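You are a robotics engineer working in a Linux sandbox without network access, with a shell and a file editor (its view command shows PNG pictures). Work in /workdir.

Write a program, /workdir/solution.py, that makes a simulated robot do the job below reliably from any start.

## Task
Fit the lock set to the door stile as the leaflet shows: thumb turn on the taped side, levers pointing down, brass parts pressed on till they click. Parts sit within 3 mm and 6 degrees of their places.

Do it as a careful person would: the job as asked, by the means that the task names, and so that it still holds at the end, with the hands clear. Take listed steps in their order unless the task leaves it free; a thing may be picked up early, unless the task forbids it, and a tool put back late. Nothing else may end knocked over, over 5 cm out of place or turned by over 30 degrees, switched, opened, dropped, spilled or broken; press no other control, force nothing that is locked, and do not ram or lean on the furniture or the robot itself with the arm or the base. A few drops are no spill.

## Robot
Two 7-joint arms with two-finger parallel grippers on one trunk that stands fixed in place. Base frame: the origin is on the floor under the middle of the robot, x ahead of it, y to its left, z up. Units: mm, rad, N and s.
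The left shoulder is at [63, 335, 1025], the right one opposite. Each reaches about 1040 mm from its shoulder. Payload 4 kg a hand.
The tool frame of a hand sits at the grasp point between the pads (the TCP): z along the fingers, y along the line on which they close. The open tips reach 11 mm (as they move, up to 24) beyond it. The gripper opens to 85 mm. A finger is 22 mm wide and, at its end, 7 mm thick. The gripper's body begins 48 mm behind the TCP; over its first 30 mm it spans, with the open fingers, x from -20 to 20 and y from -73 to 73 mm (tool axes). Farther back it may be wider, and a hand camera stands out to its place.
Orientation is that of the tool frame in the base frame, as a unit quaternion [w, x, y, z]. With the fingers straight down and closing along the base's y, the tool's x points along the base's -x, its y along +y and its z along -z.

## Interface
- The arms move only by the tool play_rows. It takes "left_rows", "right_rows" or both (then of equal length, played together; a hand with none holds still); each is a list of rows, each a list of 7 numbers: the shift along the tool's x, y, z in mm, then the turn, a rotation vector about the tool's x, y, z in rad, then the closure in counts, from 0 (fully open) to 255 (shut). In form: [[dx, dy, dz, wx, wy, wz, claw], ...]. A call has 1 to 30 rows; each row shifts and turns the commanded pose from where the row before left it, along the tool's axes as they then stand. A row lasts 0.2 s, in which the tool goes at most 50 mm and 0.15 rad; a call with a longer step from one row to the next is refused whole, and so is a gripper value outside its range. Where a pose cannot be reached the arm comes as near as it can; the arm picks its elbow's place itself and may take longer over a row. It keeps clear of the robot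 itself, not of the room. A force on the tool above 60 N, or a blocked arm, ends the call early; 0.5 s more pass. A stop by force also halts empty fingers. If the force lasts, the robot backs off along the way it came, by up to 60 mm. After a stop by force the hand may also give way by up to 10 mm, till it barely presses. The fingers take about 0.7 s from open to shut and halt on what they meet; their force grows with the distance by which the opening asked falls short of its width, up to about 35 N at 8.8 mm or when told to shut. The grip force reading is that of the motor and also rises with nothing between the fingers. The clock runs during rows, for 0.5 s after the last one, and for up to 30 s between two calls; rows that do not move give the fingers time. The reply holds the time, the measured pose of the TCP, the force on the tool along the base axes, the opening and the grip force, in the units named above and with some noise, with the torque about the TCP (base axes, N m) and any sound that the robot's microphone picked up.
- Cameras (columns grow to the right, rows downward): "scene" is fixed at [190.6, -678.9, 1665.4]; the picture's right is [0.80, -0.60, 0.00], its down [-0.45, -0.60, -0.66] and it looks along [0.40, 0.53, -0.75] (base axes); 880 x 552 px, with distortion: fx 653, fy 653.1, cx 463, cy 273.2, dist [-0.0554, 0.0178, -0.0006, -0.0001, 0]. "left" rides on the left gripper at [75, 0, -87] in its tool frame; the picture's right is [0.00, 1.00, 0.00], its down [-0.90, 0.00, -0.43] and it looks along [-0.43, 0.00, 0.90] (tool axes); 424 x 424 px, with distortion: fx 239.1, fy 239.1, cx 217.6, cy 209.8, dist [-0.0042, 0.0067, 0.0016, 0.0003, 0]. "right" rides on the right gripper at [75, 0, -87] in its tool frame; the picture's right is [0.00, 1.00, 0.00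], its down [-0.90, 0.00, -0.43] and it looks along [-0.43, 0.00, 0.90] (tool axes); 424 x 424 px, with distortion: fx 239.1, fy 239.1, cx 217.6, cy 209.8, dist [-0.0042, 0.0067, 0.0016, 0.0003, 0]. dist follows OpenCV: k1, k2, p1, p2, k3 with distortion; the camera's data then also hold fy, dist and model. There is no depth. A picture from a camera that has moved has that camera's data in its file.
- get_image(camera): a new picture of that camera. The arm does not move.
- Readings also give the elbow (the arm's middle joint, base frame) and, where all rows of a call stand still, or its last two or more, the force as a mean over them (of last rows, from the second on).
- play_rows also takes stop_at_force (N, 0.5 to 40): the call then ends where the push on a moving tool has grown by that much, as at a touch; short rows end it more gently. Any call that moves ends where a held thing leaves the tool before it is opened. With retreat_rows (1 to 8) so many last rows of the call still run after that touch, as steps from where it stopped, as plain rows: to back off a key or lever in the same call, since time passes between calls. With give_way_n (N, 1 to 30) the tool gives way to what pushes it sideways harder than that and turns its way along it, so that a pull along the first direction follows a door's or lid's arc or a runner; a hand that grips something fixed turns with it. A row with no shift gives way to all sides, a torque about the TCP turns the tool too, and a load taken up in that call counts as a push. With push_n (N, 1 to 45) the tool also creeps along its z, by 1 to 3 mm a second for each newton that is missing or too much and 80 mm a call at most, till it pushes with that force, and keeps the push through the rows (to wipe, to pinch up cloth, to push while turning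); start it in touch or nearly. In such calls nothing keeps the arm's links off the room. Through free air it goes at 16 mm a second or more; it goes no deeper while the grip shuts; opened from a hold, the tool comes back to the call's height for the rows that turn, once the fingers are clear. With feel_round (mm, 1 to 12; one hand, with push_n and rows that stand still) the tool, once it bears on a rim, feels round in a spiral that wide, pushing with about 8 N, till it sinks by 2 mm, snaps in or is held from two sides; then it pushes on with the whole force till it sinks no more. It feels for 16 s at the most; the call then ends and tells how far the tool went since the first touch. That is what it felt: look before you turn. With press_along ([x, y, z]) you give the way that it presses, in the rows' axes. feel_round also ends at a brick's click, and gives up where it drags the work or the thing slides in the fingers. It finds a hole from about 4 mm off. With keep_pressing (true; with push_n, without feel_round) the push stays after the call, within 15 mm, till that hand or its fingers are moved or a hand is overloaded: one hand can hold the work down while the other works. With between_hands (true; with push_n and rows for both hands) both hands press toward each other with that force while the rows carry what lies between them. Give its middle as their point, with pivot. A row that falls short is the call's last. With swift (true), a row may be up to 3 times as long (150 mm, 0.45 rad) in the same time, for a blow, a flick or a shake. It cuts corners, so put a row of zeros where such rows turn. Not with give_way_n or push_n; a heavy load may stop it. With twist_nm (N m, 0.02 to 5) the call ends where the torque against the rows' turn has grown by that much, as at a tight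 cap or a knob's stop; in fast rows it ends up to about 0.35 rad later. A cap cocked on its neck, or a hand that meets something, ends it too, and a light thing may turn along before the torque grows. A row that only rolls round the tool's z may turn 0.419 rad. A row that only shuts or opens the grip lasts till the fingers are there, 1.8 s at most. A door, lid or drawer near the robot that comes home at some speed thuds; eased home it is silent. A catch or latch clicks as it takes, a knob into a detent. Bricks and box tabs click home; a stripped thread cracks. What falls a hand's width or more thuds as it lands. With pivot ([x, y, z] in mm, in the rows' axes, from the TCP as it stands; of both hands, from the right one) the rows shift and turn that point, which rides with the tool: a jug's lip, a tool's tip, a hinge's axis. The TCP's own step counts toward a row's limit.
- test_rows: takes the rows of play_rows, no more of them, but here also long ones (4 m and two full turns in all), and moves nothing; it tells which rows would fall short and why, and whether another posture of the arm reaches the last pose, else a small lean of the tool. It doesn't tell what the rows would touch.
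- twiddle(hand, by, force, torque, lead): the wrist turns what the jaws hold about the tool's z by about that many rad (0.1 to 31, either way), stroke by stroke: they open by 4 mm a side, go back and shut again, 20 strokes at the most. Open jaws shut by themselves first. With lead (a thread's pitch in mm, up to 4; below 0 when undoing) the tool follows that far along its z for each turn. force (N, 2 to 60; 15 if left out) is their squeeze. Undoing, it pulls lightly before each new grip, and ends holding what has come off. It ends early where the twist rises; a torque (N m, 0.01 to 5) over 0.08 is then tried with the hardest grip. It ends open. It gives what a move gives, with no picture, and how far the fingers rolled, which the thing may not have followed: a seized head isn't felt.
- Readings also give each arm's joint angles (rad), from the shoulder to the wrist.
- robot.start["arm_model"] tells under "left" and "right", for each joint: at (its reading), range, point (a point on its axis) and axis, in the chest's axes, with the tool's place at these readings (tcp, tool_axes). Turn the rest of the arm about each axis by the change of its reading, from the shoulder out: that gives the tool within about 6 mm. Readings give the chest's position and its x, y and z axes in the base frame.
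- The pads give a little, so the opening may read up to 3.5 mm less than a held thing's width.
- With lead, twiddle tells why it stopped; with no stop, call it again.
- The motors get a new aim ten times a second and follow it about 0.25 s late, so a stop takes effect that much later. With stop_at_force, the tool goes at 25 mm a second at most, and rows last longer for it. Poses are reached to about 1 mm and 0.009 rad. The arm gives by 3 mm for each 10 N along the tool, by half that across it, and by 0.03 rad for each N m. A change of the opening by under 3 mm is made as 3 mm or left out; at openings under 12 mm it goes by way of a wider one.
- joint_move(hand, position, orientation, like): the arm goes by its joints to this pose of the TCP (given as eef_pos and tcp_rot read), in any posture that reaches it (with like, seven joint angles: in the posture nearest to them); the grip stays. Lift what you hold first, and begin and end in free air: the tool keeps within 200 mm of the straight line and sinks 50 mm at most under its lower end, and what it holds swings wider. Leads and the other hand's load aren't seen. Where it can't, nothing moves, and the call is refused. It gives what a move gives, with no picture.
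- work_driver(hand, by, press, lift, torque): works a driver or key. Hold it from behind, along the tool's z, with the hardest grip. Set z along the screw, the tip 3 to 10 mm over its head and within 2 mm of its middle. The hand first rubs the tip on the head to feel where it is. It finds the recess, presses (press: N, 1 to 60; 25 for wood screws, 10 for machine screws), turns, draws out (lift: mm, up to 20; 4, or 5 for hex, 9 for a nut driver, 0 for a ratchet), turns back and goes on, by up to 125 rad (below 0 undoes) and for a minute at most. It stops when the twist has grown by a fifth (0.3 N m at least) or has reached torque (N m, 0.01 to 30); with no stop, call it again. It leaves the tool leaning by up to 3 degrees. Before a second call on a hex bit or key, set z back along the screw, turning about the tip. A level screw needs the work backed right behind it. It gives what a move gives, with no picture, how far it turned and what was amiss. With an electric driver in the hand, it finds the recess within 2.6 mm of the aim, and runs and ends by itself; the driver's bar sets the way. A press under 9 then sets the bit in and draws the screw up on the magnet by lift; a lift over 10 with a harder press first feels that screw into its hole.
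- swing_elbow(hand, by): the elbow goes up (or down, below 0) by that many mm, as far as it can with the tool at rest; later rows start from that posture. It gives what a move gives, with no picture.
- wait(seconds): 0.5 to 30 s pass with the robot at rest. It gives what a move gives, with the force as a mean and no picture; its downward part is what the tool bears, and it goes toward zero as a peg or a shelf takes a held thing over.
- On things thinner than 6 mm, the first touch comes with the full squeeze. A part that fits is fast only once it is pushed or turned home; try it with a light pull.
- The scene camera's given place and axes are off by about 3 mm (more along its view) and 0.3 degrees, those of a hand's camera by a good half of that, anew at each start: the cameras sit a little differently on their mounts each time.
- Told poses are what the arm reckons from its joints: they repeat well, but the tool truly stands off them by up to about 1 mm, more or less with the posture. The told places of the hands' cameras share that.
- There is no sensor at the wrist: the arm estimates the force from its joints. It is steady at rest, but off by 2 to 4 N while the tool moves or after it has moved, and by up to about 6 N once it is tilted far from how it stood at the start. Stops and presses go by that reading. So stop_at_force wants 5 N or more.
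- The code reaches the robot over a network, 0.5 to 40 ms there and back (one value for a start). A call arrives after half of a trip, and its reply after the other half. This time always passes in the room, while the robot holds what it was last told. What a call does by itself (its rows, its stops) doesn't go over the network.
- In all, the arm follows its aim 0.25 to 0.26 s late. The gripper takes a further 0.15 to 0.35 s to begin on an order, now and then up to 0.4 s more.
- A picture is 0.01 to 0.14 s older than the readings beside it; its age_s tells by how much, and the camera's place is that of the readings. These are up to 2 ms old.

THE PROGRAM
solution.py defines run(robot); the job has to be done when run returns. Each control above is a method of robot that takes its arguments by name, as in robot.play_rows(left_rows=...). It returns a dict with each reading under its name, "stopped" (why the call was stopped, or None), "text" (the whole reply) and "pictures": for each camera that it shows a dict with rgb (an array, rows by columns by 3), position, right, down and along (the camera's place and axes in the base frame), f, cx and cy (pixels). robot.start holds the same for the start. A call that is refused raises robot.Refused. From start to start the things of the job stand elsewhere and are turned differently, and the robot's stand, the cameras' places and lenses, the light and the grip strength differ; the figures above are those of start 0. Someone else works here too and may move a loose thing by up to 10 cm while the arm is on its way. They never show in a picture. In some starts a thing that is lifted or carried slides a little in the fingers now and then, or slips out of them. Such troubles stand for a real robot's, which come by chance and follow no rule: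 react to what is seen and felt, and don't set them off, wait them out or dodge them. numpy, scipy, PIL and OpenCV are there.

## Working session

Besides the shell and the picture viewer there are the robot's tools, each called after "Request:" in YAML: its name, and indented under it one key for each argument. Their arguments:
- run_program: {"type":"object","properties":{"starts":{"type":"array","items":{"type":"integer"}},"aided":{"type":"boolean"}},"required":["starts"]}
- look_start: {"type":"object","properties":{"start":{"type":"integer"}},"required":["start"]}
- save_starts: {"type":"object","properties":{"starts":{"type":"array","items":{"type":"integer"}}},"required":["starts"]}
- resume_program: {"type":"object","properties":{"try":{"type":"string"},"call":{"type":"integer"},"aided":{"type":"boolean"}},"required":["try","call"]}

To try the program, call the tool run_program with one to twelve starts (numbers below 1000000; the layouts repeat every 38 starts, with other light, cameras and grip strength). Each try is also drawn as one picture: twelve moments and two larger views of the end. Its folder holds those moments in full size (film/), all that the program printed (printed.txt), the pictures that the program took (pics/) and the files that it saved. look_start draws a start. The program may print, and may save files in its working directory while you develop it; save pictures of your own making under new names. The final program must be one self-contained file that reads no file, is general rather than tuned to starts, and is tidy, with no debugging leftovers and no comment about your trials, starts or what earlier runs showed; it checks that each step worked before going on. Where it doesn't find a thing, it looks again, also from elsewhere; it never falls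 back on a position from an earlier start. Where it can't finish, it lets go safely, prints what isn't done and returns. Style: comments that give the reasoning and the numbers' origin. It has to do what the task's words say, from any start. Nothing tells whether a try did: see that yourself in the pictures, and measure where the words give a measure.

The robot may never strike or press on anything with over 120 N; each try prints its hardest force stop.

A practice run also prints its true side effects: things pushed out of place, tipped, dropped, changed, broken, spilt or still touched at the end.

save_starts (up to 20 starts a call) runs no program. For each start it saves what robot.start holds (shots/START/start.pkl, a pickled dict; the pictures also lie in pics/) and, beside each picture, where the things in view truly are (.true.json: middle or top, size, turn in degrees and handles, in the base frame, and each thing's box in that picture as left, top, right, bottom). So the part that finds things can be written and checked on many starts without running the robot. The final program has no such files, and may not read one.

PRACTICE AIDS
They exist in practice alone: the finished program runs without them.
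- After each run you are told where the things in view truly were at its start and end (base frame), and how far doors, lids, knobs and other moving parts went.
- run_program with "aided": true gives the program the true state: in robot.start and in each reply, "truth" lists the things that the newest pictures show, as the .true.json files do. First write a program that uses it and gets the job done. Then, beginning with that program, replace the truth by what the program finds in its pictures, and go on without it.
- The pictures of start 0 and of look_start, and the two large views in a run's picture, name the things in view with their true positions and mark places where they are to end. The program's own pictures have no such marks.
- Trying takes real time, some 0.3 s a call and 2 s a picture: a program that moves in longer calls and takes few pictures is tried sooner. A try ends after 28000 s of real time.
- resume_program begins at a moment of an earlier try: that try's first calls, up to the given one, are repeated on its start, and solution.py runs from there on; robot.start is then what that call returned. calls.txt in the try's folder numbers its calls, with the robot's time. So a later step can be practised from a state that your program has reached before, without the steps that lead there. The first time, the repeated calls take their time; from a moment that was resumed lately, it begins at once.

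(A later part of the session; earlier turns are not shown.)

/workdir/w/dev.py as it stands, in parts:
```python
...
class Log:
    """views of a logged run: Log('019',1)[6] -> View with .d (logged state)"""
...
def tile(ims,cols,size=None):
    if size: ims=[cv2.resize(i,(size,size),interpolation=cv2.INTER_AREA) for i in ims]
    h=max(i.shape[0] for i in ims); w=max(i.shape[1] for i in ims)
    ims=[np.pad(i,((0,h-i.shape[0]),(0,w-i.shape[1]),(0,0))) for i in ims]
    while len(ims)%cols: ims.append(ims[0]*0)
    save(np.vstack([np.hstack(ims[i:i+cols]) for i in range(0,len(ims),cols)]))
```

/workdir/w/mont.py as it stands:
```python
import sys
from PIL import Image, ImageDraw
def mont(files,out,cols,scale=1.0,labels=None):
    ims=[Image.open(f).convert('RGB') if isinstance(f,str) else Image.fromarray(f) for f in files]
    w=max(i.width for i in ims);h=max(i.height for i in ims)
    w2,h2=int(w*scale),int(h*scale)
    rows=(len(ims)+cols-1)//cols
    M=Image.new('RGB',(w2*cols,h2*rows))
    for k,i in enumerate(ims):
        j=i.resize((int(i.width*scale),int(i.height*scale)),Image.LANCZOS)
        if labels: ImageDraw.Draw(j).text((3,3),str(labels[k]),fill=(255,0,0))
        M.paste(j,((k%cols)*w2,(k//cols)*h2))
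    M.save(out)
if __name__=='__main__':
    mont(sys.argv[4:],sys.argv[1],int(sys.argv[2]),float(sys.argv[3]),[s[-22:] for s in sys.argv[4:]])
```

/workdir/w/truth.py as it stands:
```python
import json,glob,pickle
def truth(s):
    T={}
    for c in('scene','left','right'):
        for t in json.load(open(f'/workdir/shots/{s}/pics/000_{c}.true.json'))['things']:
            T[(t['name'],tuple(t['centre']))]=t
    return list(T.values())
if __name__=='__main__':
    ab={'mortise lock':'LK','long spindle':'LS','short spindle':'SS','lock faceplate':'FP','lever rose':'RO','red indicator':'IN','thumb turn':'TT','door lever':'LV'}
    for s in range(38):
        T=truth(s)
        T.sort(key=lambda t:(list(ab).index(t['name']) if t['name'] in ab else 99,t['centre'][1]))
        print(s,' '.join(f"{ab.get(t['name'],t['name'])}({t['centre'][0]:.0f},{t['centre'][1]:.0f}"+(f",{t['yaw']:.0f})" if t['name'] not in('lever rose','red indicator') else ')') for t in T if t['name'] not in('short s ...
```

```bash
cd /workdir; cat src/e_arm.py
```

```text
# ---------------------------------------------------------------------------
# Moving.  The robot doesn't keep clear of the room, so postures are chosen here.
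# ---------------------------------------------------------------------------

# Link lengths and joint ranges (less a margin) from the robot's arm model.
UPPER_ARM, FOREARM, HAND_LENGTH = 420.8, 314.4, 309.5
JOINT_RANGE = np.array([2.95, 2.1, 2.95, 2.45, 2.95, 1.97, 2.95])
OPEN = 85.0
OPEN_BALLS = hand_balls(OPEN)
TOUCH = 6.0  # N; the force reading wanders by up to 4 N while the tool moves
SLIP = "left the tool"  # how the robot words a stop for a part that has slipped out


class Trouble(Exception):
    """Something didn't go as planned; the message says what."""


class Lost(Exception):
    """A part isn't seen at its place."""


def cheapest(options):
    """The least of tuples that begin with a cost, or None if none is finite."""
    return min((option for option in options if np.isfinite(option[0])), key=lambda option: option[0], default=None)


def eyes_round(point, distance, rises):
    """Places at a distance from a point: at each rise (degrees) a ring of them, about 25 degrees apart."""
    return [(rise, point + distance * apply(roll @ turn(Y, -rise * DEG), X))
            for rise in rises for roll in rolls(max(1, 4 * round(4 * np.cos(rise * DEG) + 0.4)))]


def placed(T, balls):
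    return np.column_stack([apply(T, balls[:, :3]), balls[:, 3]])


def between(balls, others):
    """The least gap from each set of balls (..., n, 4) to other balls (m, 4)."""
    gaps = (cdist(balls[..., :3].reshape(-1, 3), others[:, :3]) - others[:, 3]).min(1)
    return (gaps.reshape(balls.shape[:-1]) - balls[..., 3]).min(-1)


class Room:
    """What stands about, as each thing's boxes and rods."""

    def __init__(self):
        self.things = {}
        self.top = np.zeros(2), np.zeros(2)  # the middle and the half sizes of the bench's top

    def put(self, key, model, T):
        solids = [solid for solid in model if not isinstance(solid, Mark)]
        frames = [inv(T @ solid.frame @ pose((solid.low + solid.high) / 2))[:3] for solid in solids]
        self.things[key] = (np.array(frames), np.array([(solid.high - solid.low) / 2 for solid in solids]),
                            np.array([isinstance(solid, Rod) for solid in solids]))

    def remove(self, key):
        self.things.pop(key, None)

    def gap(self, balls, skip=()):
        """The least gap from each set of balls (..., n, 4) to any thing but those in `skip`."""
        frames, halves, rods = map(np.concatenate, zip(*(self.things[key] for key in self.things if key not in skip)))
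        local = balls[..., :3] @ frames[:, :, :3].reshape(-1, 3).T + frames[:, :, 3].ravel()
        local = np.abs(local.reshape(*balls.shape[:-1], -1, 3))
        local[..., rods, 0], local[..., rods, 1] = np.hypot(local[..., rods, 0], local[..., rods, 1]), 0
        out = local - halves
        gaps = np.linalg.norm(np.maximum(out, 0), axis=-1) + np.minimum(out.max(-1), 0)
        return (gaps.min(-1) - balls[..., 3]).min(-1)

    def risk(self, points):
        """What it costs that a part may slip out at these points.

        From a height of 150 mm a lever or a disc rolls up to about 160 mm; from higher up it
        bounces further, maybe off the bench.
        """
        bounce = 2 * np.maximum(points[..., 2] - BENCH_Z - 150, 0)
        margin = (self.top[1] - np.abs(points[..., :2] - self.top[0])).min(-1)
        return bounce / 300 + 12 * np.clip(1 - margin / (160 + bounce), 0, 1) ** 2

    def tightness(self, route, widths, part):
        """What it costs to have the hand at these poses and openings; inf where it would touch anything.

        Only the fingers may be at the part, and they may come close to other things too.
        """
        least = 10.0
        for T, width in itertools.product(route, widths):
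            least = min(least, self.gap(placed(T, palm_balls(width))))
            if least < 0 or self.gap(placed(T, finger_balls(width)), skip=[part]) < 0:
                return np.inf
        return 0.3 * (10 - least)


def roll_pitch_roll(R):
    """Both ways to write rotations as turns about z, y and z."""
    angles = np.column_stack([np.arctan2(R[:, 1, 2], R[:, 0, 2]), np.arccos(np.clip(R[:, 2, 2], -1, 1)),
                              np.arctan2(R[:, 2, 1], -R[:, 2, 0])])
    return angles, (angles * (1, -1, 1) + (0, np.pi, 0)) % (2 * np.pi) - np.pi


class Arm:
    def __init__(self, rig, name):
        self.rig, self.name = rig, name
        self.side = 1 if name == "left" else -1
        self.model, self.chest = rig.reading["arm_model"][name], np.array(rig.reading["chest position"])
        self.shoulder = self.chest + (60, self.side * 330, 0)
        # The two arms are mirror images: their roll joints count the opposite way.
        self.signs = np.array([-1, 1, 1, 1, 1, 1, 1]) if name == "left" else np.array([1, 1, -1, 1, -1, 1, -1])
        self.aimed = self.at  # rows add to the commanded pose, which isn't reported
        self.haven = self.at  # the pose in free air from which the hand last went in among things
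        self.trail = [self.joints]  # the postures that it has swung through
        self.refused = []  # and those to which the robot wouldn't go
        self.idle_force = np.zeros(3)
        self.claw = 0
        self.load = np.zeros((0, 4))  # balls round what the hand holds, in the tool frame
        self.told_mount = self.mount = None
        # High on the arm's own side, where it is out of the way.
        self.parking = pose((380, self.side * 390, 1150)) @ turn(Z, 0.5 * self.side) @ aim((0, 0, 0), -Z, -X)

    @property
    def other(self):
        return self.rig.arm(-self.side)

    @property
    def at(self):
        w, x, y, z = self.rig.reading[self.name + "_tcp_rot"]
        return pose(self.rig.reading[self.name + "_eef_pos"], Rotation.from_quat([x, y, z, w]).as_matrix())

    @property
    def joints(self):
        return np.array(self.rig.reading[self.name + "_joint angles"])

    @property
    def width(self):
        return float(np.clip(self.rig.reading[self.name + "_gripper_width"], 0, OPEN))

    @property
    def force(self):
        return np.array(self.rig.reading[self.name + "_ft_force"])

    def holds(self, width):
        """The pads give a little, so the opening may read up to 3.5 mm less than a held thing's width."""
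        return max(width - 3.8, width / 2) < self.width < width + 1.6

    # -- kinematics --

    def chain(self, joints):
        """For rows of joint angles: a point on each joint's axis, the axes, and the tool's pose."""
        turned = np.atleast_2d(joints) - self.model["at"]
        ways = unit(self.model["axis"])
        turns = Rotation.from_rotvec((turned[..., None] * ways).reshape(-1, 3)).as_matrix().reshape(-1, 7, 3, 3)
        R, t = np.tile(np.eye(3), (len(turned), 1, 1)), np.tile(self.chest, (len(turned), 1))
        points, axes = [], []
        for joint, point in enumerate(np.array(self.model["point"])):
            points.append(R @ point + t)
            axes.append(R @ ways[joint])
            R = R @ turns[:, joint]
            t = points[-1] - R @ point
        tool = np.tile(np.eye(4), (len(turned), 1, 1))
        tool[:, :3, :3], tool[:, :3, 3] = R @ np.transpose(self.model["tool_axes"]), R @ self.model["tcp"] + t
        return np.stack(points, 1), np.stack(axes, 1), tool

    def follow(self, joints, T):
        """From each row of joint angles, the nearest that reaches T, and whether it does."""
        for _ in range(6):
            points, axes, tool = self.chain(joints)
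            # Turns are weighed by 200 mm, so that they count about as much as shifts.
            twist = Rotation.from_matrix(T[:3, :3] @ tool[:, :3, :3].transpose(0, 2, 1)).as_rotvec()
            miss = np.hstack([T[:3, 3] - tool[:, :3, 3], 200 * twist])
            reached = np.linalg.norm(miss, axis=1) < 1
            if reached.all():
                break
            J = np.dstack([np.cross(axes, tool[:, None, :3, 3] - points), 200 * axes])
            pull = np.linalg.solve(J.transpose(0, 2, 1) @ J + 25 * np.eye(6), miss[..., None])
            joints = joints + np.clip((J @ pull)[..., 0], -0.4, 0.4)
        # A straight elbow or wrist is singular, and the robot won't swing through it.
        return joints, reached & np.all(np.abs(joints) < JOINT_RANGE, axis=1) & (joints[:, 3] > 0.3) & (joints[:, 5] > 0.2)

    def postures(self, T):
        """Joint angles that reach T, for elbow places from inboard over upright to level outboard.

        They are solved for an ideal shoulder, elbow and wrist, then refined on the arm's model.
        """
        span = apply(T, (0, 0, -HAND_LENGTH)) - self.shoulder
        length = np.linalg.norm(span)
        if not 260 < length < UPPER_ARM + FOREARM - 4:
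            return np.zeros((0, 7))
        way, along = span / length, (UPPER_ARM ** 2 - FOREARM ** 2 + length ** 2) / (2 * length)
        up = unit(Z - way * way[2])
        swing = np.arange(-40, 91, 20)[:, None] * DEG
        elbow = along * way + np.sqrt(UPPER_ARM ** 2 - along ** 2) * (
            np.cos(swing) * up + np.sin(swing) * self.side * np.cross(up, way))
        upper, fore = unit(elbow), unit(span - elbow)
        hinge, bend = unit(np.cross(upper, fore)), np.arccos((upper * fore).sum(1))
        forward, backward = roll_pitch_roll(np.stack([np.cross(hinge, upper), hinge, upper], -1))
        shoulder = np.where(np.abs(forward[:, :1]) < 2.2, forward, backward)  # so that it faces the bench
        wrist = roll_pitch_roll(np.stack([np.cross(hinge, fore), hinge, fore], 1) @ (T[:3, :3] * (-1, -1, 1)))[0]
        found, good = self.follow(np.column_stack([shoulder, bend, wrist]) * self.signs, T)
        return found[good]

    def body(self, joints, carried):
        """Balls round the arm, and the `carried` ones (tool frame), for each row of joint angles."""
        points, _, tool = self.chain(joints)
        shoulder, elbow, wrist = points[:, 1:2], points[:, 3:4], points[:, 5:6]
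        share = np.array([0.4, 0.6, 0.8, 1.0])[:, None]
        centres = [shoulder + share * (elbow - shoulder), elbow + share * (wrist - elbow),
                   tool[:, None, :3, 3] + carried[:, :3] @ tool[:, :3, :3].transpose(0, 2, 1)]
        radii = np.r_[55, 55, 62, 72, 50, 50, 52, 62, carried[:, 3]]
        return np.dstack([np.concatenate(centres, 1), np.tile(radii, (len(tool), 1))])

    # -- orders --

    def play(self, rows, **options):
        """Play rows of six numbers; returns whether a touch that was asked for ended them."""
        for first in range(0, len(rows), 30):
            part = [[float(v) for v in row] + [self.claw] for row in rows[first:first + 30]]
            try:
                stopped = self.rig.order(self, "play_rows", **{self.name + "_rows": part}, **options)
            except self.rig.robot.Refused as refusal:
                raise Trouble(f"the {self.name} arm refused a move: {refusal}") from None
            if stopped and not options and SLIP not in stopped:
                raise Trouble(f"the {self.name} arm was {stopped}")
            if stopped or "push_n" in options:
                self.aimed = self.at
                return True
            for row in part:
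                self.aimed = self.aimed @ shift(*row[:3]) @ turn(row[3:6])
        return False

    def glide(self, T, step=25.0, **options):
        """Go straight to T, by at most `step` mm and a like angle per row."""
        length, angle = gap(self.aimed, T)
        n = int(np.ceil(max(length / step, angle / (0.004 * step), 1)))
        poses = [blend(self.aimed, T, i / n) for i in range(n + 1)]
        moves = [inv(a) @ b for a, b in zip(poses, poses[1:])]
        return self.play([np.r_[move[:3, 3], rotvec(move)] for move in moves], **options)

    def creep(self, T, force=TOUCH):
        """Go slowly to T; returns whether the hand touched something on the way."""
        return self.glide(T, step=4.0, stop_at_force=force)

    def rest(self, rows=2):
        """Stand still; the force reading is then a mean."""
        self.play(np.zeros((rows, 6)))

    def settle(self, T, tolerance=0.3):
        """Get the TCP to T; joint friction leaves it up to 1 mm off, differently at each nudge."""
        self.glide(T, step=15)
        for _ in range(8):
            error = inv(self.at) @ T
            if np.linalg.norm(error[:3, 3]) < tolerance and np.linalg.norm(rotvec(error)) < 0.004:
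                return
            self.play([np.r_[0.8 * np.clip(error[:3, 3], -5, 5), 0.8 * np.clip(rotvec(error), -0.05, 0.05)], np.zeros(6)])
            self.aimed = T
        if gap(self.at, T)[0] > 2:
            raise Trouble(f"the {self.name} arm falls short of {np.round(T[:3, 3])}")

    def tare(self):
        """Note what the force reading shows in free air: up to 6 N, by the posture."""
        self.rest(3)
        self.idle_force = self.force

    def push(self, way, force):
        """Push along `way` (base axes) up to a force, and ease off.

        The arm gives 0.5 to 0.8 mm for each N; a held part gets the lesser, as it may slide in the pads.
        """
        more = float(np.clip(force - (self.idle_force - self.force) @ way, TOUCH, force))
        self.glide(pose(((0.5 if len(self.load) else 0.8) * more + 5) * way) @ self.aimed, step=2, stop_at_force=more)

    def rub(self, way, force, circling=0.0, **options):
        """Keep a light push along `way`, at rest or going twice round; the robot goes by its raw reading."""
        along, share = way @ self.at[:3, :3], np.linspace(0, 1, 29 if circling else 5)[:, None]
        across = aim((0, 0, 0), along, Y)[:3, :2].T
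        path = circling * np.sqrt(np.abs(np.sin(np.pi * share))) * np.sin(4 * np.pi * share + (0, np.pi / 2)) @ across
        self.play(np.pad(np.diff(path, axis=0), ((0, 0), (0, 3))), press_along=along.tolist(),
                  push_n=float(np.clip(force - self.idle_force @ way, 5, 45)), **options)

    def open_to(self, width):
        """0 shuts the fingers with their full force."""
        claw = int(np.clip(round(255 * (1 - width / OPEN)), 0, 255))
        if claw != self.claw:
            self.claw = claw
            self.rest(1)

    def withdraw(self):
        """Go back into free air by the way the hand came; tips that leave a pressed part may pass for a slip."""
        for _ in range(3):
            if gap(self.aimed, self.haven)[0] > 3:
                self.glide(self.haven, step=12)

    def swing(self, T, joints, splits=3):
        """Go straight in joint space, in halves where the swing is wide; False if the robot refuses."""
        path = self.chain(np.linspace(self.joints, joints, 9))[2]
        stray = path[:, :3, 3] - np.linspace(path[0, :3, 3], path[-1, :3, 3], 9)
        sink = min(path[0, 2, 3], path[-1, 2, 3]) - path[:, 2, 3].min()
        if not splits or (np.linalg.norm(stray, axis=1).max() < 150 and sink < 30):
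            x, y, z, w = Rotation.from_matrix(T[:3, :3]).as_quat().tolist()
            try:
                stopped = self.rig.order(self, "joint_move", hand=self.name, position=T[:3, 3].tolist(),
                                         orientation=[w, x, y, z], like=joints.tolist())
            except self.rig.robot.Refused:
                self.refused.append(joints)
                if splits < 2:
                    return False
            else:
                if stopped:
                    raise Trouble(f"the {self.name} arm was {stopped}")
                self.aimed = self.haven = T
                self.trail.append(self.joints)
                return True
        return self.swing(path[4], (self.joints + joints) / 2, splits - 1) and self.swing(T, joints, splits - 1)

    # -- planning --

    def carried(self):
        return np.vstack([hand_balls(self.width), self.load])

    def surround(self, parked=False):
        """Balls round the other arm, as it is or as it will be parked, and round the robot's two columns.

        One more fills the space behind and between the shoulders, where the robot won't take an elbow.
        """
        columns = np.array([[*(arm.shoulder - z * Z), 60] for arm in self.rig.arms for z in (0, 100, 200)])
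        behind = [*(self.chest + (-140, 0, 300)), 85]
        other = self.other.parked if parked else self.other.body(self.other.joints, self.other.carried())[0]
        return np.vstack([columns, behind, other])

    def parked(self):
        postures = self.postures(self.parking)
        return self.body(postures[np.abs(postures[:, 2]).argmin()], OPEN_BALLS)[0]

    def room(self, joints, carried, surround):
        """The least gap to the room and to the robot itself, per row of joint angles."""
        balls = self.body(joints, carried)
        return np.minimum(self.rig.room.gap(balls), between(balls[:, 1:], surround) - 10)

    def awkwardness(self, joints, route, surround):
        """What it costs to go along the poses in straight moves from each posture (inf: it can't).

        A joint near its end, a nearly straight wrist or elbow, things near the arm and past refusals all count.
        """
        cost = 0.5 * sum((np.linalg.norm(joints - refused, axis=1) < 0.6 for refused in self.refused), np.zeros(len(joints)))
        for T in route if len(joints) else ():
            joints, good = self.follow(joints, T)
            room = self.room(joints, WRIST_BALLS, surround)
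            strain = np.column_stack([np.abs(joints) - (JOINT_RANGE - 0.35), 0.45 - joints[:, 5], 0.55 - joints[:, 3]])
            here = 20 * (np.maximum(strain, 0) ** 2).sum(1) + np.maximum(70 - room, 0) / 25
            cost = np.maximum(cost, np.where(good & (room > 15), here, np.inf))
        return cost

    def strain(self, route):
        """The cost of a route from the present posture."""
        return self.awkwardness(self.joints[None], route, self.surround())[0]

    def across(self, T):
        """What it costs to reach over to the other arm's side."""
        return max(-self.side * T[1, 3] - 100, 0) / 300

    def effort(self, route):
        """The cost of a route in the best posture, with the other arm parked."""
        surround = self.surround(parked=True)
        cost = self.awkwardness(self.postures(route[0]), route, surround).min(initial=np.inf) + self.across(route[0])
        cost += max(80 - between(placed(route[0], OPEN_BALLS), surround), 0) / 10
        return cost + 3 * max(cost - 2.5, 0) ** 2  # near the limit a small correction may be out of reach

    def is_clear(self, path, surround):
        """Whether rows of joint angles keep 30 mm off everything, or what their ends do if that is less."""
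        carried = self.carried()
        tcp, ends = self.chain(path)[2][:, :3, 3], self.room(path[[0, -1]], carried, surround)
        need = np.min([ends[i] - 3 + 0.1 * np.linalg.norm(tcp - tcp[i], axis=1) for i in (0, -1)], axis=0)
        need = np.minimum(need, 30)
        if tcp[:, 0].min() < 150:  # nothing is known of what stands beside and behind the robot
            return False
        return all(np.all(self.room(path[::every], carried, surround) >= need[::every]) for every in (6, 1))

    def stops(self, ends, surround):
        """Postures in free air to go by: those it came by, above or behind the `ends`, just over the
        stile, and strewn between."""
        chance = self.rig.chance

        def raised(joints, angle):  # a raised shoulder lifts the hand
            return joints - np.sign(joints[:, 1:2]) * angle * np.eye(7)[1]

        stops = self.trail[-6:] + [raised(ends, angle) for angle in (0.15, 0.3, 0.5)]
        for end, far in itertools.product(ends[:2, None], (60, 110, 160, 220)):
            T = self.chain(end)[2][0]
            for moved in (shift(z=far) @ T, T @ shift(z=-far), shift(*chance.normal(size=2) * 70, far) @ T):
                joints, good = self.follow(end, moved)
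                stops.append(joints[good])
        for end, share, z in itertools.product(ends[1:], (0.1, 0.3, 0.5, 0.7, 0.9), (80, 120)) if len(self.load) else ():
            path = np.array([ends[0], ends[0] + share * (end - ends[0]), end])
            first, T, last = self.chain(path)[2]
            T[:3, 3] = *blend(first, last, share)[:2, 3], STILE_TOP + z
            joints, good = self.follow(path[1:2], T)
            stops.append(joints[good])
        strewn = ends[0] + chance.uniform(0, 1, (200, 1)) * (chance.choice(ends[1:], 200) - ends[0])
        strewn += chance.normal(size=(200, 7)) * chance.uniform(0.1, 0.7, (200, 1))
        stops = np.vstack([*stops, raised(strewn, chance.uniform(0, 0.4, (200, 1)))])
        stops = stops[np.all(np.abs(stops) < JOINT_RANGE, axis=1) & (stops[:, 3] > 0.3) & (stops[:, 5] > 0.2)]
        return stops[self.room(stops, self.carried(), surround) > 35][:120]

    def hazards(self, nodes):
        """The mean risk to a held part on the leg between each two postures."""
        halves = np.array([nodes[:, None] + share * (nodes - nodes[:, None]) for share in (0.05, 0.23, 0.41)])
        risks = self.rig.room.risk(self.chain(halves.reshape(-1, 7))[2][:, :3, 3]).reshape(halves.shape[:3]).mean(0)
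        return (risks + risks.T) / 2

    def courses(self, goals, costs, surround):
        """Clear courses to the goal postures, the shortest first; legs are checked only as they come up."""
        nodes = np.vstack([self.joints, goals])
        nodes = np.vstack([nodes, self.stops(nodes, surround)])
        lengths, checked = cdist(nodes, nodes) * (1 + (self.hazards(nodes) if len(self.load) else 0)) + 0.3, set()
        for _ in range(1000):
            far, before = dijkstra(lengths, indices=0, return_predecessors=True)
            course = [1 + np.argmin(far[1:1 + len(goals)] + 3 * costs)]
            if np.isinf(far[course[0]]):
                return
            while course[0]:
                course.insert(0, before[course[0]])
            legs = list(zip(course, course[1:]))
            if checked.issuperset(legs):
                yield nodes[course[1:]]
                lengths[legs[-1]] = np.inf
            for a, b in set(legs) - checked:
                path = np.linspace(nodes[a], nodes[b], 3 + int(np.abs(nodes[b] - nodes[a]).max() / 0.05))
                checked |= {(a, b), (b, a)}
                if not self.is_clear(path, surround):
                    lengths[a, b] = lengths[b, a] = np.inf

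    def travel(self, T, then=(), ask=True):
        """Go to T through free air, in a posture that suits the straight moves to the poses `then`.

        If the way is barred, an idle other arm is asked to leave.
        """
        self.withdraw()
        route, surround = [T, *then], self.surround()
        goals = self.postures(T)
        costs = self.awkwardness(goals, route, surround)
        if not np.isfinite(costs).any():
            raise Trouble(f"the {self.name} arm can't reach {np.round(T[:3, 3])}")
        length, angle = gap(self.at, T)
        if length < 120 and angle < 0.4:
            path = [self.joints]
            for share in np.linspace(0.2, 1, 5):
                path.append(self.follow(path[-1][None], blend(self.at, T, share))[0][0])
            easy = self.awkwardness(path[-1][None], route, surround)[0] < costs.min() + 0.4
            if easy and self.is_clear(np.array(path), surround):
                self.haven = T
                self.glide(T)
                return
        best = np.argsort(costs + 0.15 * np.abs(goals - self.joints).sum(1))[:min(4, np.isfinite(costs).sum())]
        for attempt in range(4):
            # After a refusal another course is tried, from wherever the arm has got to.
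            for *stops, goal in itertools.islice(self.courses(goals[best], costs[best], surround), attempt, attempt + 1):
                if all(self.swing(self.chain(stop)[2][0], stop) for stop in stops) and self.swing(T, goal):
                    return
        if not ask or self.other.claw == 255 or self.other.is_parked:
            raise Trouble(f"the {self.name} arm finds no clear way to {np.round(T[:3, 3])}")
        self.other.travel(self.other.parking, ask=False)
        self.travel(T, then)

    def make_way(self, route):
        """Send the other arm away if it hinders this one on a route."""
        surround = self.surround()
        if (min(between(placed(T, self.carried()), surround) for T in route) < 30
                or self.awkwardness(self.postures(route[0]), route, surround).min(initial=np.inf) > 1.5):
            self.other.park()

    @property
    def is_parked(self):
        return gap(self.aimed, self.parking)[0] < 3

    def park(self):
        if not self.is_parked:
            self.travel(self.parking)

    # -- the hand's camera --

    def calibrate(self, picture):
        """Find where the camera really sits from a picture of the open fingers."""
        self.told_mount = inv(self.at) @ View(picture).frame
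        views = [View(picture, MOUNT)]
        T = scan(OPEN_HAND, np.eye(4), views, spread(4, 4, 7, step=0.5))
        self.mount = inv(fit(OPEN_HAND, T, views, (1.5, 1.5, 2, 0.15, 0.15, 0.15), reach=2.5)[0]) @ MOUNT

    def view(self, picture):
        tool = View(picture).frame @ inv(self.told_mount)
        return View(picture, tool @ self.mount, [(hand_shape(self.width), tool)])

    def look(self):
        """Pictures are a little older than their poses, so the hand comes to rest first."""
        self.rest()
        return self.view(self.rig.picture(self.name))

    def look_aside(self):
        """Views from 60 mm to the left and the right, as far as there is room."""
        start, views = self.aimed, []
        for T in (start @ shift(y=y) for y in (60, -60)):
            if self.rig.room.gap(placed(T, self.carried())) > 15 and np.isfinite(self.strain([T])):
                self.glide(T)
                views.append(self.look())
        self.glide(start)
        return views

    def face(self, point, eyes, avoid=np.zeros((0, 4))):
        """Aim the camera at a point from the best of some eyes (cost, place) that the arm comfortably gets to."""
        self.withdraw()
        self.open_to(OPEN)
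        surround, options = np.vstack([self.surround(), avoid]), []
        for cost, eye in sorted(eyes, key=lambda item: item[0]):
            if cheapest(options) and cheapest(options)[0] < cost + 0.7:
                break
            for roll in rolls(8):
                # Tipped by 9 degrees, since the fingers fill the bottom of the picture.
                T = aim(eye, point - eye, Y) @ roll @ turn(X, -9 * DEG) @ inv(self.mount)
                room = min(self.rig.room.gap(placed(T, OPEN_BALLS)), between(placed(T, OPEN_BALLS), surround))
                if room > 35:
                    goals = self.postures(T)
                    costs = self.awkwardness(goals, [T], surround) + 0.1 * np.abs(goals - self.joints).sum(1)
                    options.append((cost + costs.min(initial=np.inf) + self.across(T) + max(70 - room, 0) / 40, T))
        if not cheapest(options):
            raise Trouble(f"the {self.name} arm can't look at {np.round(point)}")
        self.travel(cheapest(options)[1])


class Rig:
    """The robot with its newest readings."""

    def __init__(self, robot):
        self.robot, self.reading = robot, robot.start
        self.arms = Arm(self, "left"), Arm(self, "right")
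        self.room = Room()
        self.heard, self.sounds = [], []
        self.chance = np.random.default_rng(0)

    def arm(self, side):
        return self.arms[0 if side > 0 else 1]

    def order(self, arm, control, **arguments):
        """Returns why the move was stopped, or None."""
        self.reading = getattr(self.robot, control)(**arguments)
        heard = re.findall(r"[a-z]+", str(self.reading.get("heard") or ""))
        self.heard += heard
        self.sounds += heard
        stopped = self.reading["stopped"]
        if stopped:
            arm.aimed = arm.at
            if gap(arm.other.aimed, arm.other.at)[0] > 1.5:  # an idle hand that is pressed on gives way too
                arm.other.aimed = arm.other.at
            if control == "joint_move":
                arm.haven = arm.at
            if SLIP in stopped and len(arm.load):
                raise Trouble("it slipped out of the fingers")
        return stopped

    def picture(self, camera):
        return self.robot.get_image(camera=camera)["pictures"][camera]
```

```bash
cd /workdir/w; cat > q1.py <<'E'
from dev import *
L=Log('062',600); ims=[]
for i in (63,64,66,68):
    v=L[i]; ims.append(np.clip(v.rgb,0,255).astype(np.uint8))
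L=Log('062',602)
tile(ims,4)
E
OMP_NUM_THREADS=1 python q1.py; grep -n "def save" -A6 vt.py; cd ..; awk '$1>=575 && $1<=730' runs/062_start602/log.txt | grep -v "travel" | grep -v "sight [lrtfs]" | cut -c1-170 | head -90
```

```text
45:def save(im,f='/workdir/w/m.png'): cv2.imwrite(f,im[:,:,::-1])
 575  1155  PRINT indicator: it was dropped on purpose
 575  1155  recover 
 581  1162  find [659.4 128.5 864.9]
 587  1173   sight indicator 1 [670.2 106.5] 0.74
 587  1173   sight indicator 1 [790.7 180.8] 0.30
 587  1173   sight indicator 1 [758.2 -85.2] 0.46
 587  1173   sight indicator 2 [677.3 107.2] 0.39
 587  1173   sight indicator 2 [750.8 -84.9] 0.33
 587  1173   sight indicator 2 [787.2 183.6] 0.21
 587  1173   sight indicator 2 [545.5 276.7] 0.33
 587  1173  find -> (array([670.2, 106.5]), 1, [([670.0, 107.0, 750.0], 163.0, 180)])
 587  1173  pick 
 587  1173   pick -> 12.9 right #56 z[ 0.6 -0.4 -0.7]
 594  1194    sight indicator 1 [667.8 108.2] 0.23
 594  1194    sight indicator 0 [629.9 248.4] 0.00
 594  1194    sight indicator 0 [673.2 105.6] 0.00
 594  1194    sight indicator 0 [768.9 188.9] 0.00
 594  1194    sight indicator 0 [806.  188.7] 0.00
 594  1194    sight indicator 1 [656.2 114.7] 0.34
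 594  1194    sight indicator 1 [619.9 247.4] 0.15
 594  1194    sight indicator 1 [752.9 190.9] 0.15
 594  1194    sight indicator 1 [777.6 191.1] 0.21
 594  1194    sight indicator 2 [652.6 107.8] 0.21
 594  1194    sight indicator 2 [753.3 190. ] 0.15
 594  1194    sight indicator 2 [626.3 236.5] 0.12
 594  1194    sight indicator 2 [670.8 108.5] 0.21
 594  1194   refresh -> ('pic118', None, [([670.0, 107.0, 750.0], 163.0, 180)])
 594  1194  PRINT indicator: it isn't where it was seen
 594  1194  recover 
 594  1194  find [670.2 106.5 740.1]
 600  1210   sight indicator 1 [670.8 105.3] 0.69
 600  1210   sight indicator 1 [788.8 181.9] 0.25
 600  1210   sight indicator 1 [758.2 -85.6] 0.46
 600  1210   sight indicator 2 [670.7 111.5] 0.44
 600  1210   sight indicator 2 [750.8 -84.9] 0.37
 600  1210   sight indicator 2 [546.7 276.5] 0.35
 600  1210  find -> (array([670.8, 105.3]), 1, [([670.0, 107.0, 750.0], 163.0, 180)])
 600  1210  pick 
 600  1210   pick -> 16.4 left #41 z[ 0.5 -0.5 -0.7]
 604  1220    sight indicator 1 [670.3 109.5] 0.23
 604  1220    sight indicator 0 [674.9 105.9] 0.00
 604  1220    sight indicator 0 [633.1 246.4] 0.00
 604  1220    sight indicator 0 [772.7 193.7] 0.00
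 604  1220    sight indicator 0 [809.3 185.1] 0.00
 604  1220    sight indicator 1 [661.2 120.1] 0.41
 604  1220    sight indicator 1 [760.2 197.6] 0.15
 604  1220    sight indicator 1 [782.4 192.6] 0.21
 604  1220    sight indicator 1 [626.3 249.6] 0.11
 604  1220    sight indicator 2 [655.  116.4] 0.24
 604  1220    sight indicator 2 [635.8 248.8] 0.20
 604  1220    sight indicator 2 [760.4 196.9] 0.18
 604  1220    sight indicator 2 [619.8 261.6] 0.09
 604  1220   refresh -> ('pic120', None, [([670.0, 107.0, 750.0], 163.0, 180)])
 604  1220  PRINT indicator: it isn't where it was seen
 604  1220  recover 
 604  1220  find [670.8 105.3 740.1]
 607  1229   sight indicator 1 [672.1 104.4] 0.67
 607  1229   sight indicator 1 [789.2 181.8] 0.29
 607  1229   sight indicator 1 [759.2 -86.8] 0.47
 607  1229   sight indicator 1 [462.  312.9] 0.23
 607  1229   sight indicator 2 [672.1 110.8] 0.43
 607  1229   sight indicator 2 [472.8 311.6] 0.38
 607  1229   sight indicator 2 [752.  -86.3] 0.43
 607  1229  find -> (array([672.1, 104.4]), 1, [([670.0, 107.0, 750.0], 163.0, 180)])
 607  1229  pick 
 607  1229   pick -> 16.4 left #56 z[ 0.5 -0.5 -0.7]
 610  1240    sight indicator 1 [670.7 108.8] 0.26
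 610  1240    sight indicator 0 [674.5 105.2] 0.00
 610  1240    sight indicator 0 [632.9 246. ] 0.00
 610  1240    sight indicator 0 [772.9 193.1] 0.00
 610  1240    sight indicator 0 [808.6 186.1] 0.00
 610  1240    sight indicator 1 [661.1 120.2] 0.42
 610  1240    sight indicator 1 [760.2 197.4] 0.15
 610  1240    sight indicator 1 [782.6 191.2] 0.21
 610  1240    sight indicator 1 [626.6 248. ] 0.12
 610  1240    sight indicator 2 [655.  115.9] 0.20
 610  1240    sight indicator 2 [760.5 196.5] 0.18
 610  1240    sight indicator 2 [634.4 247.6] 0.18
 610  1240    sight indicator 2 [619.1 257.5] 0.07
 610  1240   refresh -> ('pic122', None, [([670.0, 107.0, 750.0], 163.0, 180)])
 610  1240  PRINT indicator: it isn't where it was seen
 610  1240  recover 
 610  1240  find [672.1 104.4 740.1]
 613  1250   sight indicator 1 [672.1 104.4] 0.66
 613  1250   sight indicator 1 [788.8 182.5] 0.30
 613  1250   sight indicator 1 [759.1 -86.6] 0.46
 613  1250   sight indicator 1 [462.2 312.9] 0.23
 613  1250   sight indicator 2 [675.8  98.5] 0.37
 613  1250   sight indicator 2 [468.4 307.8] 0.37
 613  1250   sight indicator 2 [752.1 -86.2] 0.45
```

View /workdir/w/m.png

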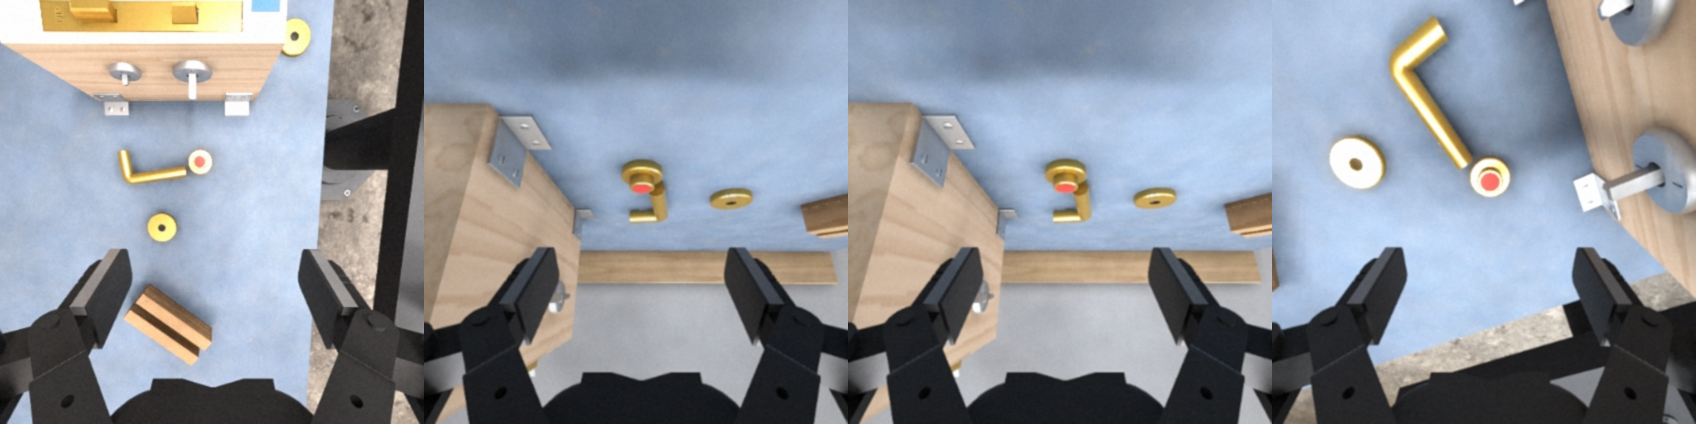

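```bash
cd /workdir; cat w/slips.py | head -30; for r in 05[3-9] 061; do for d in runs/${r}_start*; do s=$(grep -v "^time\|The lock set is" $d/printed.txt | sed 's/^\[[0-9]*\] //' | cut -c1-48 | uniq -c | awk '{$1=$1};1' | tr '\n' ';' | cut -c1-260); [ -n "$s" ] && echo "$(basename $d): $s"; done; done
```

```text
import glob,re,sys
import numpy as np
def vec(s): return np.array([float(x) for x in re.findall(r'-?\d+\.?\d*(?:e-?\d+)?',s)])
rows=[]
for f in sorted(glob.glob('/workdir/runs/0*_start*/log.txt')):
    run=f.split('/')[-2]; L=open(f).read().split('\n'); stile=None; phase=None
    for i,l in enumerate(L):
        m=re.search(r'survey -> (\[[^\]]*\])',l)
        if m: stile=vec(m.group(1))
        m=re.match(r'\s*\d+\s+\d+\s+(pick|hand_over|insert|set_down)\b(?! ->)',l)
        if m: phase=m.group(1)
        m=re.search(r'PRINT (.*): it slipped',l)
        if m and stile is not None:
            ctl=next((re.search(r'(joint_move|play_rows)',x).group(1) for x in L[i-1:i-4:-1] if 'left the tool' in x),'?')
            a=next((x for x in L[i:i+12] if re.search(r' find \[',x)),None)
            b=next((x for x in L[i:] if re.search(r' find -> ',x) or 'Stopped' in x),'')
            if a is None: continue
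            p=vec(a.split('find')[1]); q=vec(re.search(r'array\((\[[^\]]*\])',b).group(1)) if 'array' in b else None
            rows.append((m.group(1).replace('left ','').replace('right ',''),run,phase,ctl,(p-[*stile[:2],740]).round(),None if q is None else (q-p[:2]).round()))
for r in sorted(rows,key=lambda r:(r[0],r[4][2])):
    if len(sys.argv)<2 or r[0] in sys.argv[1:]: print(r[0],r[1].replace('_start',':'),r[2],r[3][:5],r[4].astype(int),None if r[5] is None else (r[5].astype(int).tolist(),int(np.hypot(*r[5]))))
print(len(rows))
053_start537: 1 True True;
054_start545: 3 thumb turn: it slipped out of the fingers;1 left lever: it slipped out of the fingers;
054_start547: 1 indicator: it slipped out of the fingers;1 thumb turn: it slipped out of the fingers;1 right lever: it slipped out of the fingers;1 left lever: it slipped out of the fingers;
054_start548: 1 left lever: it slipped out of the fingers;9 left lever: no hand can get at it;1 Stopped: the left lever couldn't be fitted;1 Not done: left lever;
054_start550: 1 right rose: it slipped out of the fingers;1 left lever: it slipped out of the fingers;1 right lever: it slipped out of the fingers;
054_start551: 1 lock: it slipped out of the fingers;1 thumb turn: it slipped out of the fingers;1 left lever: it slipped out of the fingers;9 left lever: no hand can get at it;1 Stopped: the left lever couldn't be fitted;1 Not done: left lever;
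054_start552: 1 short spindle: it slipped out of the fingers;1 left rose: it slipped out of the fingers;
054_start553: 1 left rose: it slipped out of the fingers;
054_start554: 1 right rose: it slipped out of the fingers;
054_start555: 1 long spindle: it slipped out of the fingers;9 long spindle: the fingers shut to 0 mm, not to 8;1 Stopped: the long spindle couldn't be fitted;1 Not done: long spindle, short spindle, faceplate;
055_start555: 1 True False;
056_start559: 1 indicator: it slipped out of the fingers;1 right lever: it slipped out of the fingers;
056_start561: 1 left lever: it slipped out of the fingers;
056_start563: 1 right rose: it slipped out of the fingers;1 left lever: it slipped out of the fingers;1 Stopped: it slipped out of the fingers;1 Not done: right lever, left lever;
056_start564: 1 faceplate: it wasn't found;1 Stopped: the faceplate couldn't be fitted;1 Not done: faceplate, indicator, thumb turn, righ;
056_start566: 2 left lever: it slipped out of the fingers;
056_start573: 1 faceplate: it slipped out of the fingers;2 indicator: it slipped out of the fingers;1 right lever: it slipped out of the fingers;
057_start563: 1 left lever: it slipped out of the fingers;1 True False;
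058_start526: 1 [620.6 51.2 921.1] -1 [];
058_start551: 1 [519.9 48.6 920.3] -1 [];
059_start571: 1 thumb turn: it slipped out of the fingers;1 left lever: it slipped out of the fingers;
059_start572: 2 short spindle: it slipped out of the fingers;
059_start578: 1 left rose: it slipped out of the fingers;
059_start579: 1 right rose: it slipped out of the fingers;1 left lever: it slipped out of the fingers;9 left lever: no hand can get at it;1 Stopped: the left lever couldn't be fitted;1 Not done: left lever;
061_start583: 1 lock: it slipped out of the fingers;3 lock: no hand can get at it;1 lock: the fingers shut to 0 mm, not to 3;1 lock: no hand can get at it;1 lock: it wasn't found;1 Stopped: the lock couldn't be fitted;1 Not done: lock, long spindle, short spindle, fac;
061_start585: 1 right rose: it slipped out of the fingers;1 Stopped: the right rose couldn't be fitted;1 Not done: right rose, right lever, left lever;
061_start586: 1 lock: it slipped out of the fingers;2 left lever: it slipped out of the fingers;
061_start588: 1 long spindle: it slipped out of the fingers;1 thumb turn: it slipped out of the fingers;1 right rose: it slipped out of the fingers;2 right rose: it doesn't go in;4 right rose: it slipped out of the fingers;1 Stopped: the right rose couldn't be fitted;1 Not 
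061_start589: 1 lock: it slipped out of the fingers;1 right rose: it slipped out of the fingers;2 left rose: it slipped out of the fingers;2 left lever: it slipped out of the fingers;1 right lever: it slipped out of the fingers;
061_start591: 1 long spindle: it slipped out of the fingers;
061_start592: 1 left rose: it slipped out of the fingers;9 left rose: the fingers shut to 0 mm, not to 50;1 Stopped: the left rose couldn't be fitted;1 Not done: right rose, left rose, right lever, le;
```

```bash
cd /workdir; for s in 594 595 598 603; do echo == $s; grep -v "sight\|travel" runs/062_start$s/log.txt | cut -c1-200 | awk '/DROP/{f=1} f' | head -42; done
```

```text
== 594
  23    71    DROP at [ 70.9 219.4   5.7]
  26    74  PRINT lock: it was dropped on purpose
  26    74  recover 
  29    77  find [694.4 169.2 927.8]
  42   113  find -> (array([ 719.8, -277. ]), 0, [([678.0, 222.0, 774.0], -132.0, 55)])
  42   113  pick 
  42   113   pick -> 15.7 right #0 z[ 0.  -0.3 -1. ]
  46   142   refresh -> ('pic10', (array([ 673.1, -397.5,  744.8]), 11), [([678.0, 222.0, 774.0], -132.0, 55)])
  46   142  pick -> -
  46   142  pick 
  46   142   pick -> None
  46   142  PRINT lock: no hand can get at it
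  46   142  recover 
  47   148  find [ 673.1 -397.5  744.8]
  53   161  find -> (array([ 622.1, -441.9]), 3, [([678.0, 222.0, 774.0], -132.0, 55)])
  53   161  pick 
  53   161   pick -> 9.2 right #40 z[ 0.   0.1 -1. ]
  56   181   refresh -> ('pic13', None, [([678.0, 222.0, 774.0], -132.0, 55)])
  56   181  PRINT lock: it isn't where it was seen
  56   181  recover 
  56   181  find [ 622.1 -441.9  734.8]
  59   190  find -> (array([ 622.4, -438.4]), 2, [([678.0, 222.0, 774.0], -132.0, 55)])
  59   190  pick 
  59   190   pick -> None
  59   190  PRINT lock: no hand can get at it
  59   190  recover 
  59   190  find [ 622.4 -438.4  725.6]
 100   332  find -> (array([ 621.9, -441.8]), 3, [([678.0, 222.0, 774.0], -132.0, 55)])
 100   332  pick 
 100   332   pick -> 9.2 right #27 z[ 0.1  0.  -1. ]
 104   351   refresh -> ('pic28', None, [([678.0, 222.0, 774.0], -132.0, 55)])
 104   351  PRINT lock: it isn't where it was seen
 104   351  recover 
 105   358  find [ 621.9 -441.8  740.1]
 108   361  find -> (array([ 623.6, -443. ]), 3, [([678.0, 222.0, 774.0], -132.0, 55)])
 108   361  pick 
 108   361   pick -> None
 108   361  PRINT lock: no hand can get at it
 108   361  recover 
 108   361  find [ 623.6 -443.   726.1]
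 111   368  find -> (array([ 686.4, -433.7]), 2, [([678.0, 222.0, 774.0], -132.0, 55)])
 111   368  pick 
== 595
  23    72    DROP at [ 85.  187.9  87. ]
  24    73    # left play_rows thud None
  26    76  PRINT lock: it was dropped on purpose
  26    76  recover 
  29    79  find [ 605.   137.9 1007.6]
  33    83  find -> (array([564.7, 203.3]), 3, [([563.0, 202.0, 767.0], -112.0, 66)])
  33    83  pick 
  33    83   pick -> None
  33    83  PRINT lock: no hand can get at it
  33    83  recover 
  34    90  find [564.7 203.3 730.9]
  38    93  find -> (array([567.5, 257.1]), 2, [([563.0, 202.0, 767.0], -112.0, 66)])
  38    93  pick 
  38    93   pick -> 9.0 left #64 z[ 0.2  0.  -1. ]
  41   103   refresh -> ('pic8', None, [([563.0, 202.0, 767.0], -112.0, 66)])
  41   103  PRINT lock: it isn't where it was seen
  41   103  recover 
  41   103  find [567.5 257.1 748.2]
  47   122  find -> (array([567.4, 206.7]), 3, [([563.0, 202.0, 767.0], -112.0, 66)])
  47   122  pick 
  47   122   pick -> 9.1 left #35 z[ 0.5  0.1 -0.9]
  50   133   refresh -> ('pic11', None, [([563.0, 202.0, 767.0], -112.0, 66)])
  50   133  PRINT lock: it isn't where it was seen
  50   133  recover 
  50   133  find [567.4 206.7 743. ]
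  87   265  find -> (array([ 454.7, -442.7]), 2, [([563.0, 202.0, 767.0], -112.0, 66)])
  87   265  pick 
  87   265   pick -> None
  87   265  PRINT lock: no hand can get at it
  87   265  recover 
  87   265  find [ 454.7 -442.7  730.1]
 102   323  find -> (array([ 560.6, -407.4]), 0, [([563.0, 202.0, 767.0], -112.0, 66)])
 102   323  pick 
 102   323   pick -> 1.0 right #11 z[ 0.2 -0.6 -0.8]
 105   338   refresh -> ('pic29', None, [([563.0, 202.0, 767.0], -112.0, 66)])
 105   338  PRINT lock: it isn't where it was seen
 105   338  recover 
 105   338  find [ 560.6 -407.4  739.9]
 123   401  find -> (array([ 757. , -170.7]), 3, [([563.0, 202.0, 767.0], -112.0, 66)])
 123   401  pick 
 123   401   pick -> 9.2 right #40 z[-0.   0.1 -1. ]
 127   425   refresh -> ('pic36', None, [([563.0, 202.0, 767.0], -112.0, 66)])
== 598
  23    75    DROP at [-15.3 253.3  72. ]
  26    78  PRINT lock: it was dropped on purpose
  26    78  recover 
  29    81  find [605.5 154.4 990.5]
  33    85  find -> (array([684.6,  99.7]), 2, [([685.0, 100.0, 750.0], -82.0, 87)])
  33    85  pick 
  33    85   pick -> 9.0 left #66 z[ 0.2 -0.  -1. ]
  36    95   refresh -> ('pic7', (array([682.9, 101.1, 735.5]), 7), [([685.0, 100.0, 750.0], -82.0, 87)])
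  36    95  pick -> -
  36    95  pick 
  36    95   pick -> None
  36    95  PRINT lock: no hand can get at it
  36    95  recover 
  36    95  find [682.9 101.1 735.5]
  39   104  find -> (array([685. ,  99.9]), 2, [([685.0, 100.0, 750.0], -82.0, 87)])
  39   104  pick 
  39   104   pick -> 17.8 left #59 z[ 0.  -0.5 -0.9]
  42   116   refresh -> ('pic9', (array([686.3,  99.3, 740. ]), 9), [([685.0, 100.0, 750.0], -82.0, 87)])
  46   125   refresh -> ('pic10', (array([685.9, 100.4, 740.3]), 10), [([685.0, 100.0, 750.0], -82.0, 87)])
  48   130   creep -> True left at [732.9  77.5 788. ] F[ 1.4 -0.6  1.4] w43.7
  49   131   creep -> False left at [730.6  65.9 766.9] F[ 2.  -0.3  2.3] w43.9
  55   137   grasp -> width 32.5 F[ 2.4 -1.4  1.8] off [0.2 0.  0. ] [0.  0.1 0. ]
  57   140  pick -> left w32 #59
  57   140  set_down 
  57   140   pick -> 8.8 left #78 z[ 0.  -0.1 -1. ]
  60   148   creep -> False left at [664.9 129.8 768.8] F[ 1.9 -0.8  2.6] w32.0
  62   152  pick 
  62   152   pick -> 8.8 left #78 z[ 0.  -0.1 -1. ]
  66   161   refresh -> ('pic11', (array([611. , 144.1, 743. ]), 30), [([610.0, 146.0, 750.0], -60.0, 87)])
  70   171   refresh -> ('pic12', (array([607.9, 145.3, 736.3]), 30), [([610.0, 146.0, 750.0], -60.0, 87)])
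  70   171  pick -> -
  70   171  pick 
  70   171   pick -> 9.7 left #74 z[ 0.5  0.2 -0.8]
  75   179   refresh -> ('pic13', (array([610., 147., 743.]), 30), [([610.0, 146.0, 750.0], -60.0, 87)])
  79   188   refresh -> ('pic14', (array([610.7, 147.5, 739.8]), 30), [([610.0, 146.0, 750.0], -60.0, 87)])
  81   193   creep -> False left at [687.1 160.2 768.5] F[-0.4  2.2  0.5] w14.3
  84   196   grasp -> width 2.9 F[-0.4  2.2  1.3] off [-0.1  0.  -0.2] [0. 0. 0.]
  86   199  pick -> left w3 #74
  86   199  hand_over 
  92   216   held_pose pic15 w3.1 off [ 1.   0.7 -1.6] [ 0.6 -0.5 -0. ] [0.16, 0.15] err [ 12.9  -1.3 113.1] tilt 60/60
  95   222   creep -> False right at [538.7  87.8 916. ] F[-1.5 -1.4  0.3] w21.6
  98   225  PRINT lock: the fingers shut to 0 mm, not to 10
== 603
  31    77    DROP at [ 55.  112.2 136.1]
  32    78    # left play_rows thud None
  34    80  PRINT lock: it was dropped on purpose
  34    80  recover 
  37    83  find [ 677.3   12.4 1057.5]
  41    87  find -> (array([631.6,  94.6]), 3, [([629.0, 92.0, 750.0], -113.0, 87)])
  41    87  pick 
  41    87   pick -> 9.8 left #53 z[ 0.5 -0.1 -0.9]
  44   100   refresh -> ('pic7', (array([633. ,  91.9, 737.9]), -23), [([629.0, 92.0, 750.0], -113.0, 87)])
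  44   100  pick -> -
  44   100  pick 
  44   100   pick -> 9.0 left #27 z[ 0.1  0.  -1. ]
  47   112   refresh -> ('pic8', (array([630.6,  93. , 737.2]), -23), [([629.0, 92.0, 750.0], -113.0, 87)])
  47   112  pick -> -
  47   112  pick 
  47   112   pick -> 18.4 left #20 z[ 0.2  0.5 -0.9]
  50   126   refresh -> ('pic9', (array([630.8,  94.5, 740.7]), -23), [([629.0, 92.0, 750.0], -113.0, 87)])
  54   135   refresh -> ('pic10', (array([630.5,  91.1, 746.3]), -23), [([629.0, 92.0, 750.0], -113.0, 87)])
  56   140   creep -> False left at [683.1 116.9 771.3] F[ 0.9 -0.3  0.9] w44.8
  67   151   grasp -> width 32.0 F[-0.4 -0.2  1.1] off [0.6 0.  0.1] [0.  0.2 0. ]
  69   157  pick -> left w32 #20
  69   157  set_down 
  69   157   pick -> 8.8 right #26 z[-0.  -0.1 -1. ]
  73   176   creep -> True left at [453.1  24.3 771. ] F[ 0.3  0.2 -1.4] w32.0
  74   177   creep -> False left at [453.2  24.2 770.9] F[-0.7  0.7  3.4] w32.0
  76   181  pick 
  76   181   pick -> 8.8 right #26 z[-0.  -0.1 -1. ]
  81   201   refresh -> ('pic11', (array([507.3,  38.4, 740.3]), 150), [([507.0, 39.0, 750.0], 60.0, 87)])
  85   211   refresh -> ('pic12', (array([505.3,  39.3, 736.4]), 150), [([507.0, 39.0, 750.0], 60.0, 87)])
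  85   211  pick -> -
  85   211  pick 
  85   211   pick -> 17.8 left #20 z[-0.2 -0.4 -0.9]
  92   234   refresh -> ('pic13', (array([505.9,  38.2, 736.5]), 150), [([507.0, 39.0, 750.0], 60.0, 87)])
  96   244   refresh -> ('pic14', (array([508.7,  41.2, 747.6]), 150), [([507.0, 39.0, 750.0], 60.0, 87)])
  98   248   creep -> False left at [452.4  21.3 771.8] F[ 0.4 -0.7  0.3] w44.4
 102   252   grasp -> width 32.0 F[ 0.3 -0.3  0.3] off [0.3 0.  0.2] [0. 0. 0.]
 104   257  pick -> left w32 #20
 104   257  set_down 
 104   257   pick -> 8.8 left #40 z[ 0.  -0.1 -1. ]
 108   269   creep -> True left at [529.2 -14.  779.6] F[ 1.4  0.2 -2.5] w32.0
 109   270   creep -> True left at [529.3 -14.2 779.5] F[ 1.8  0.4 -3.4] w32.0
 111   274  pick 
```

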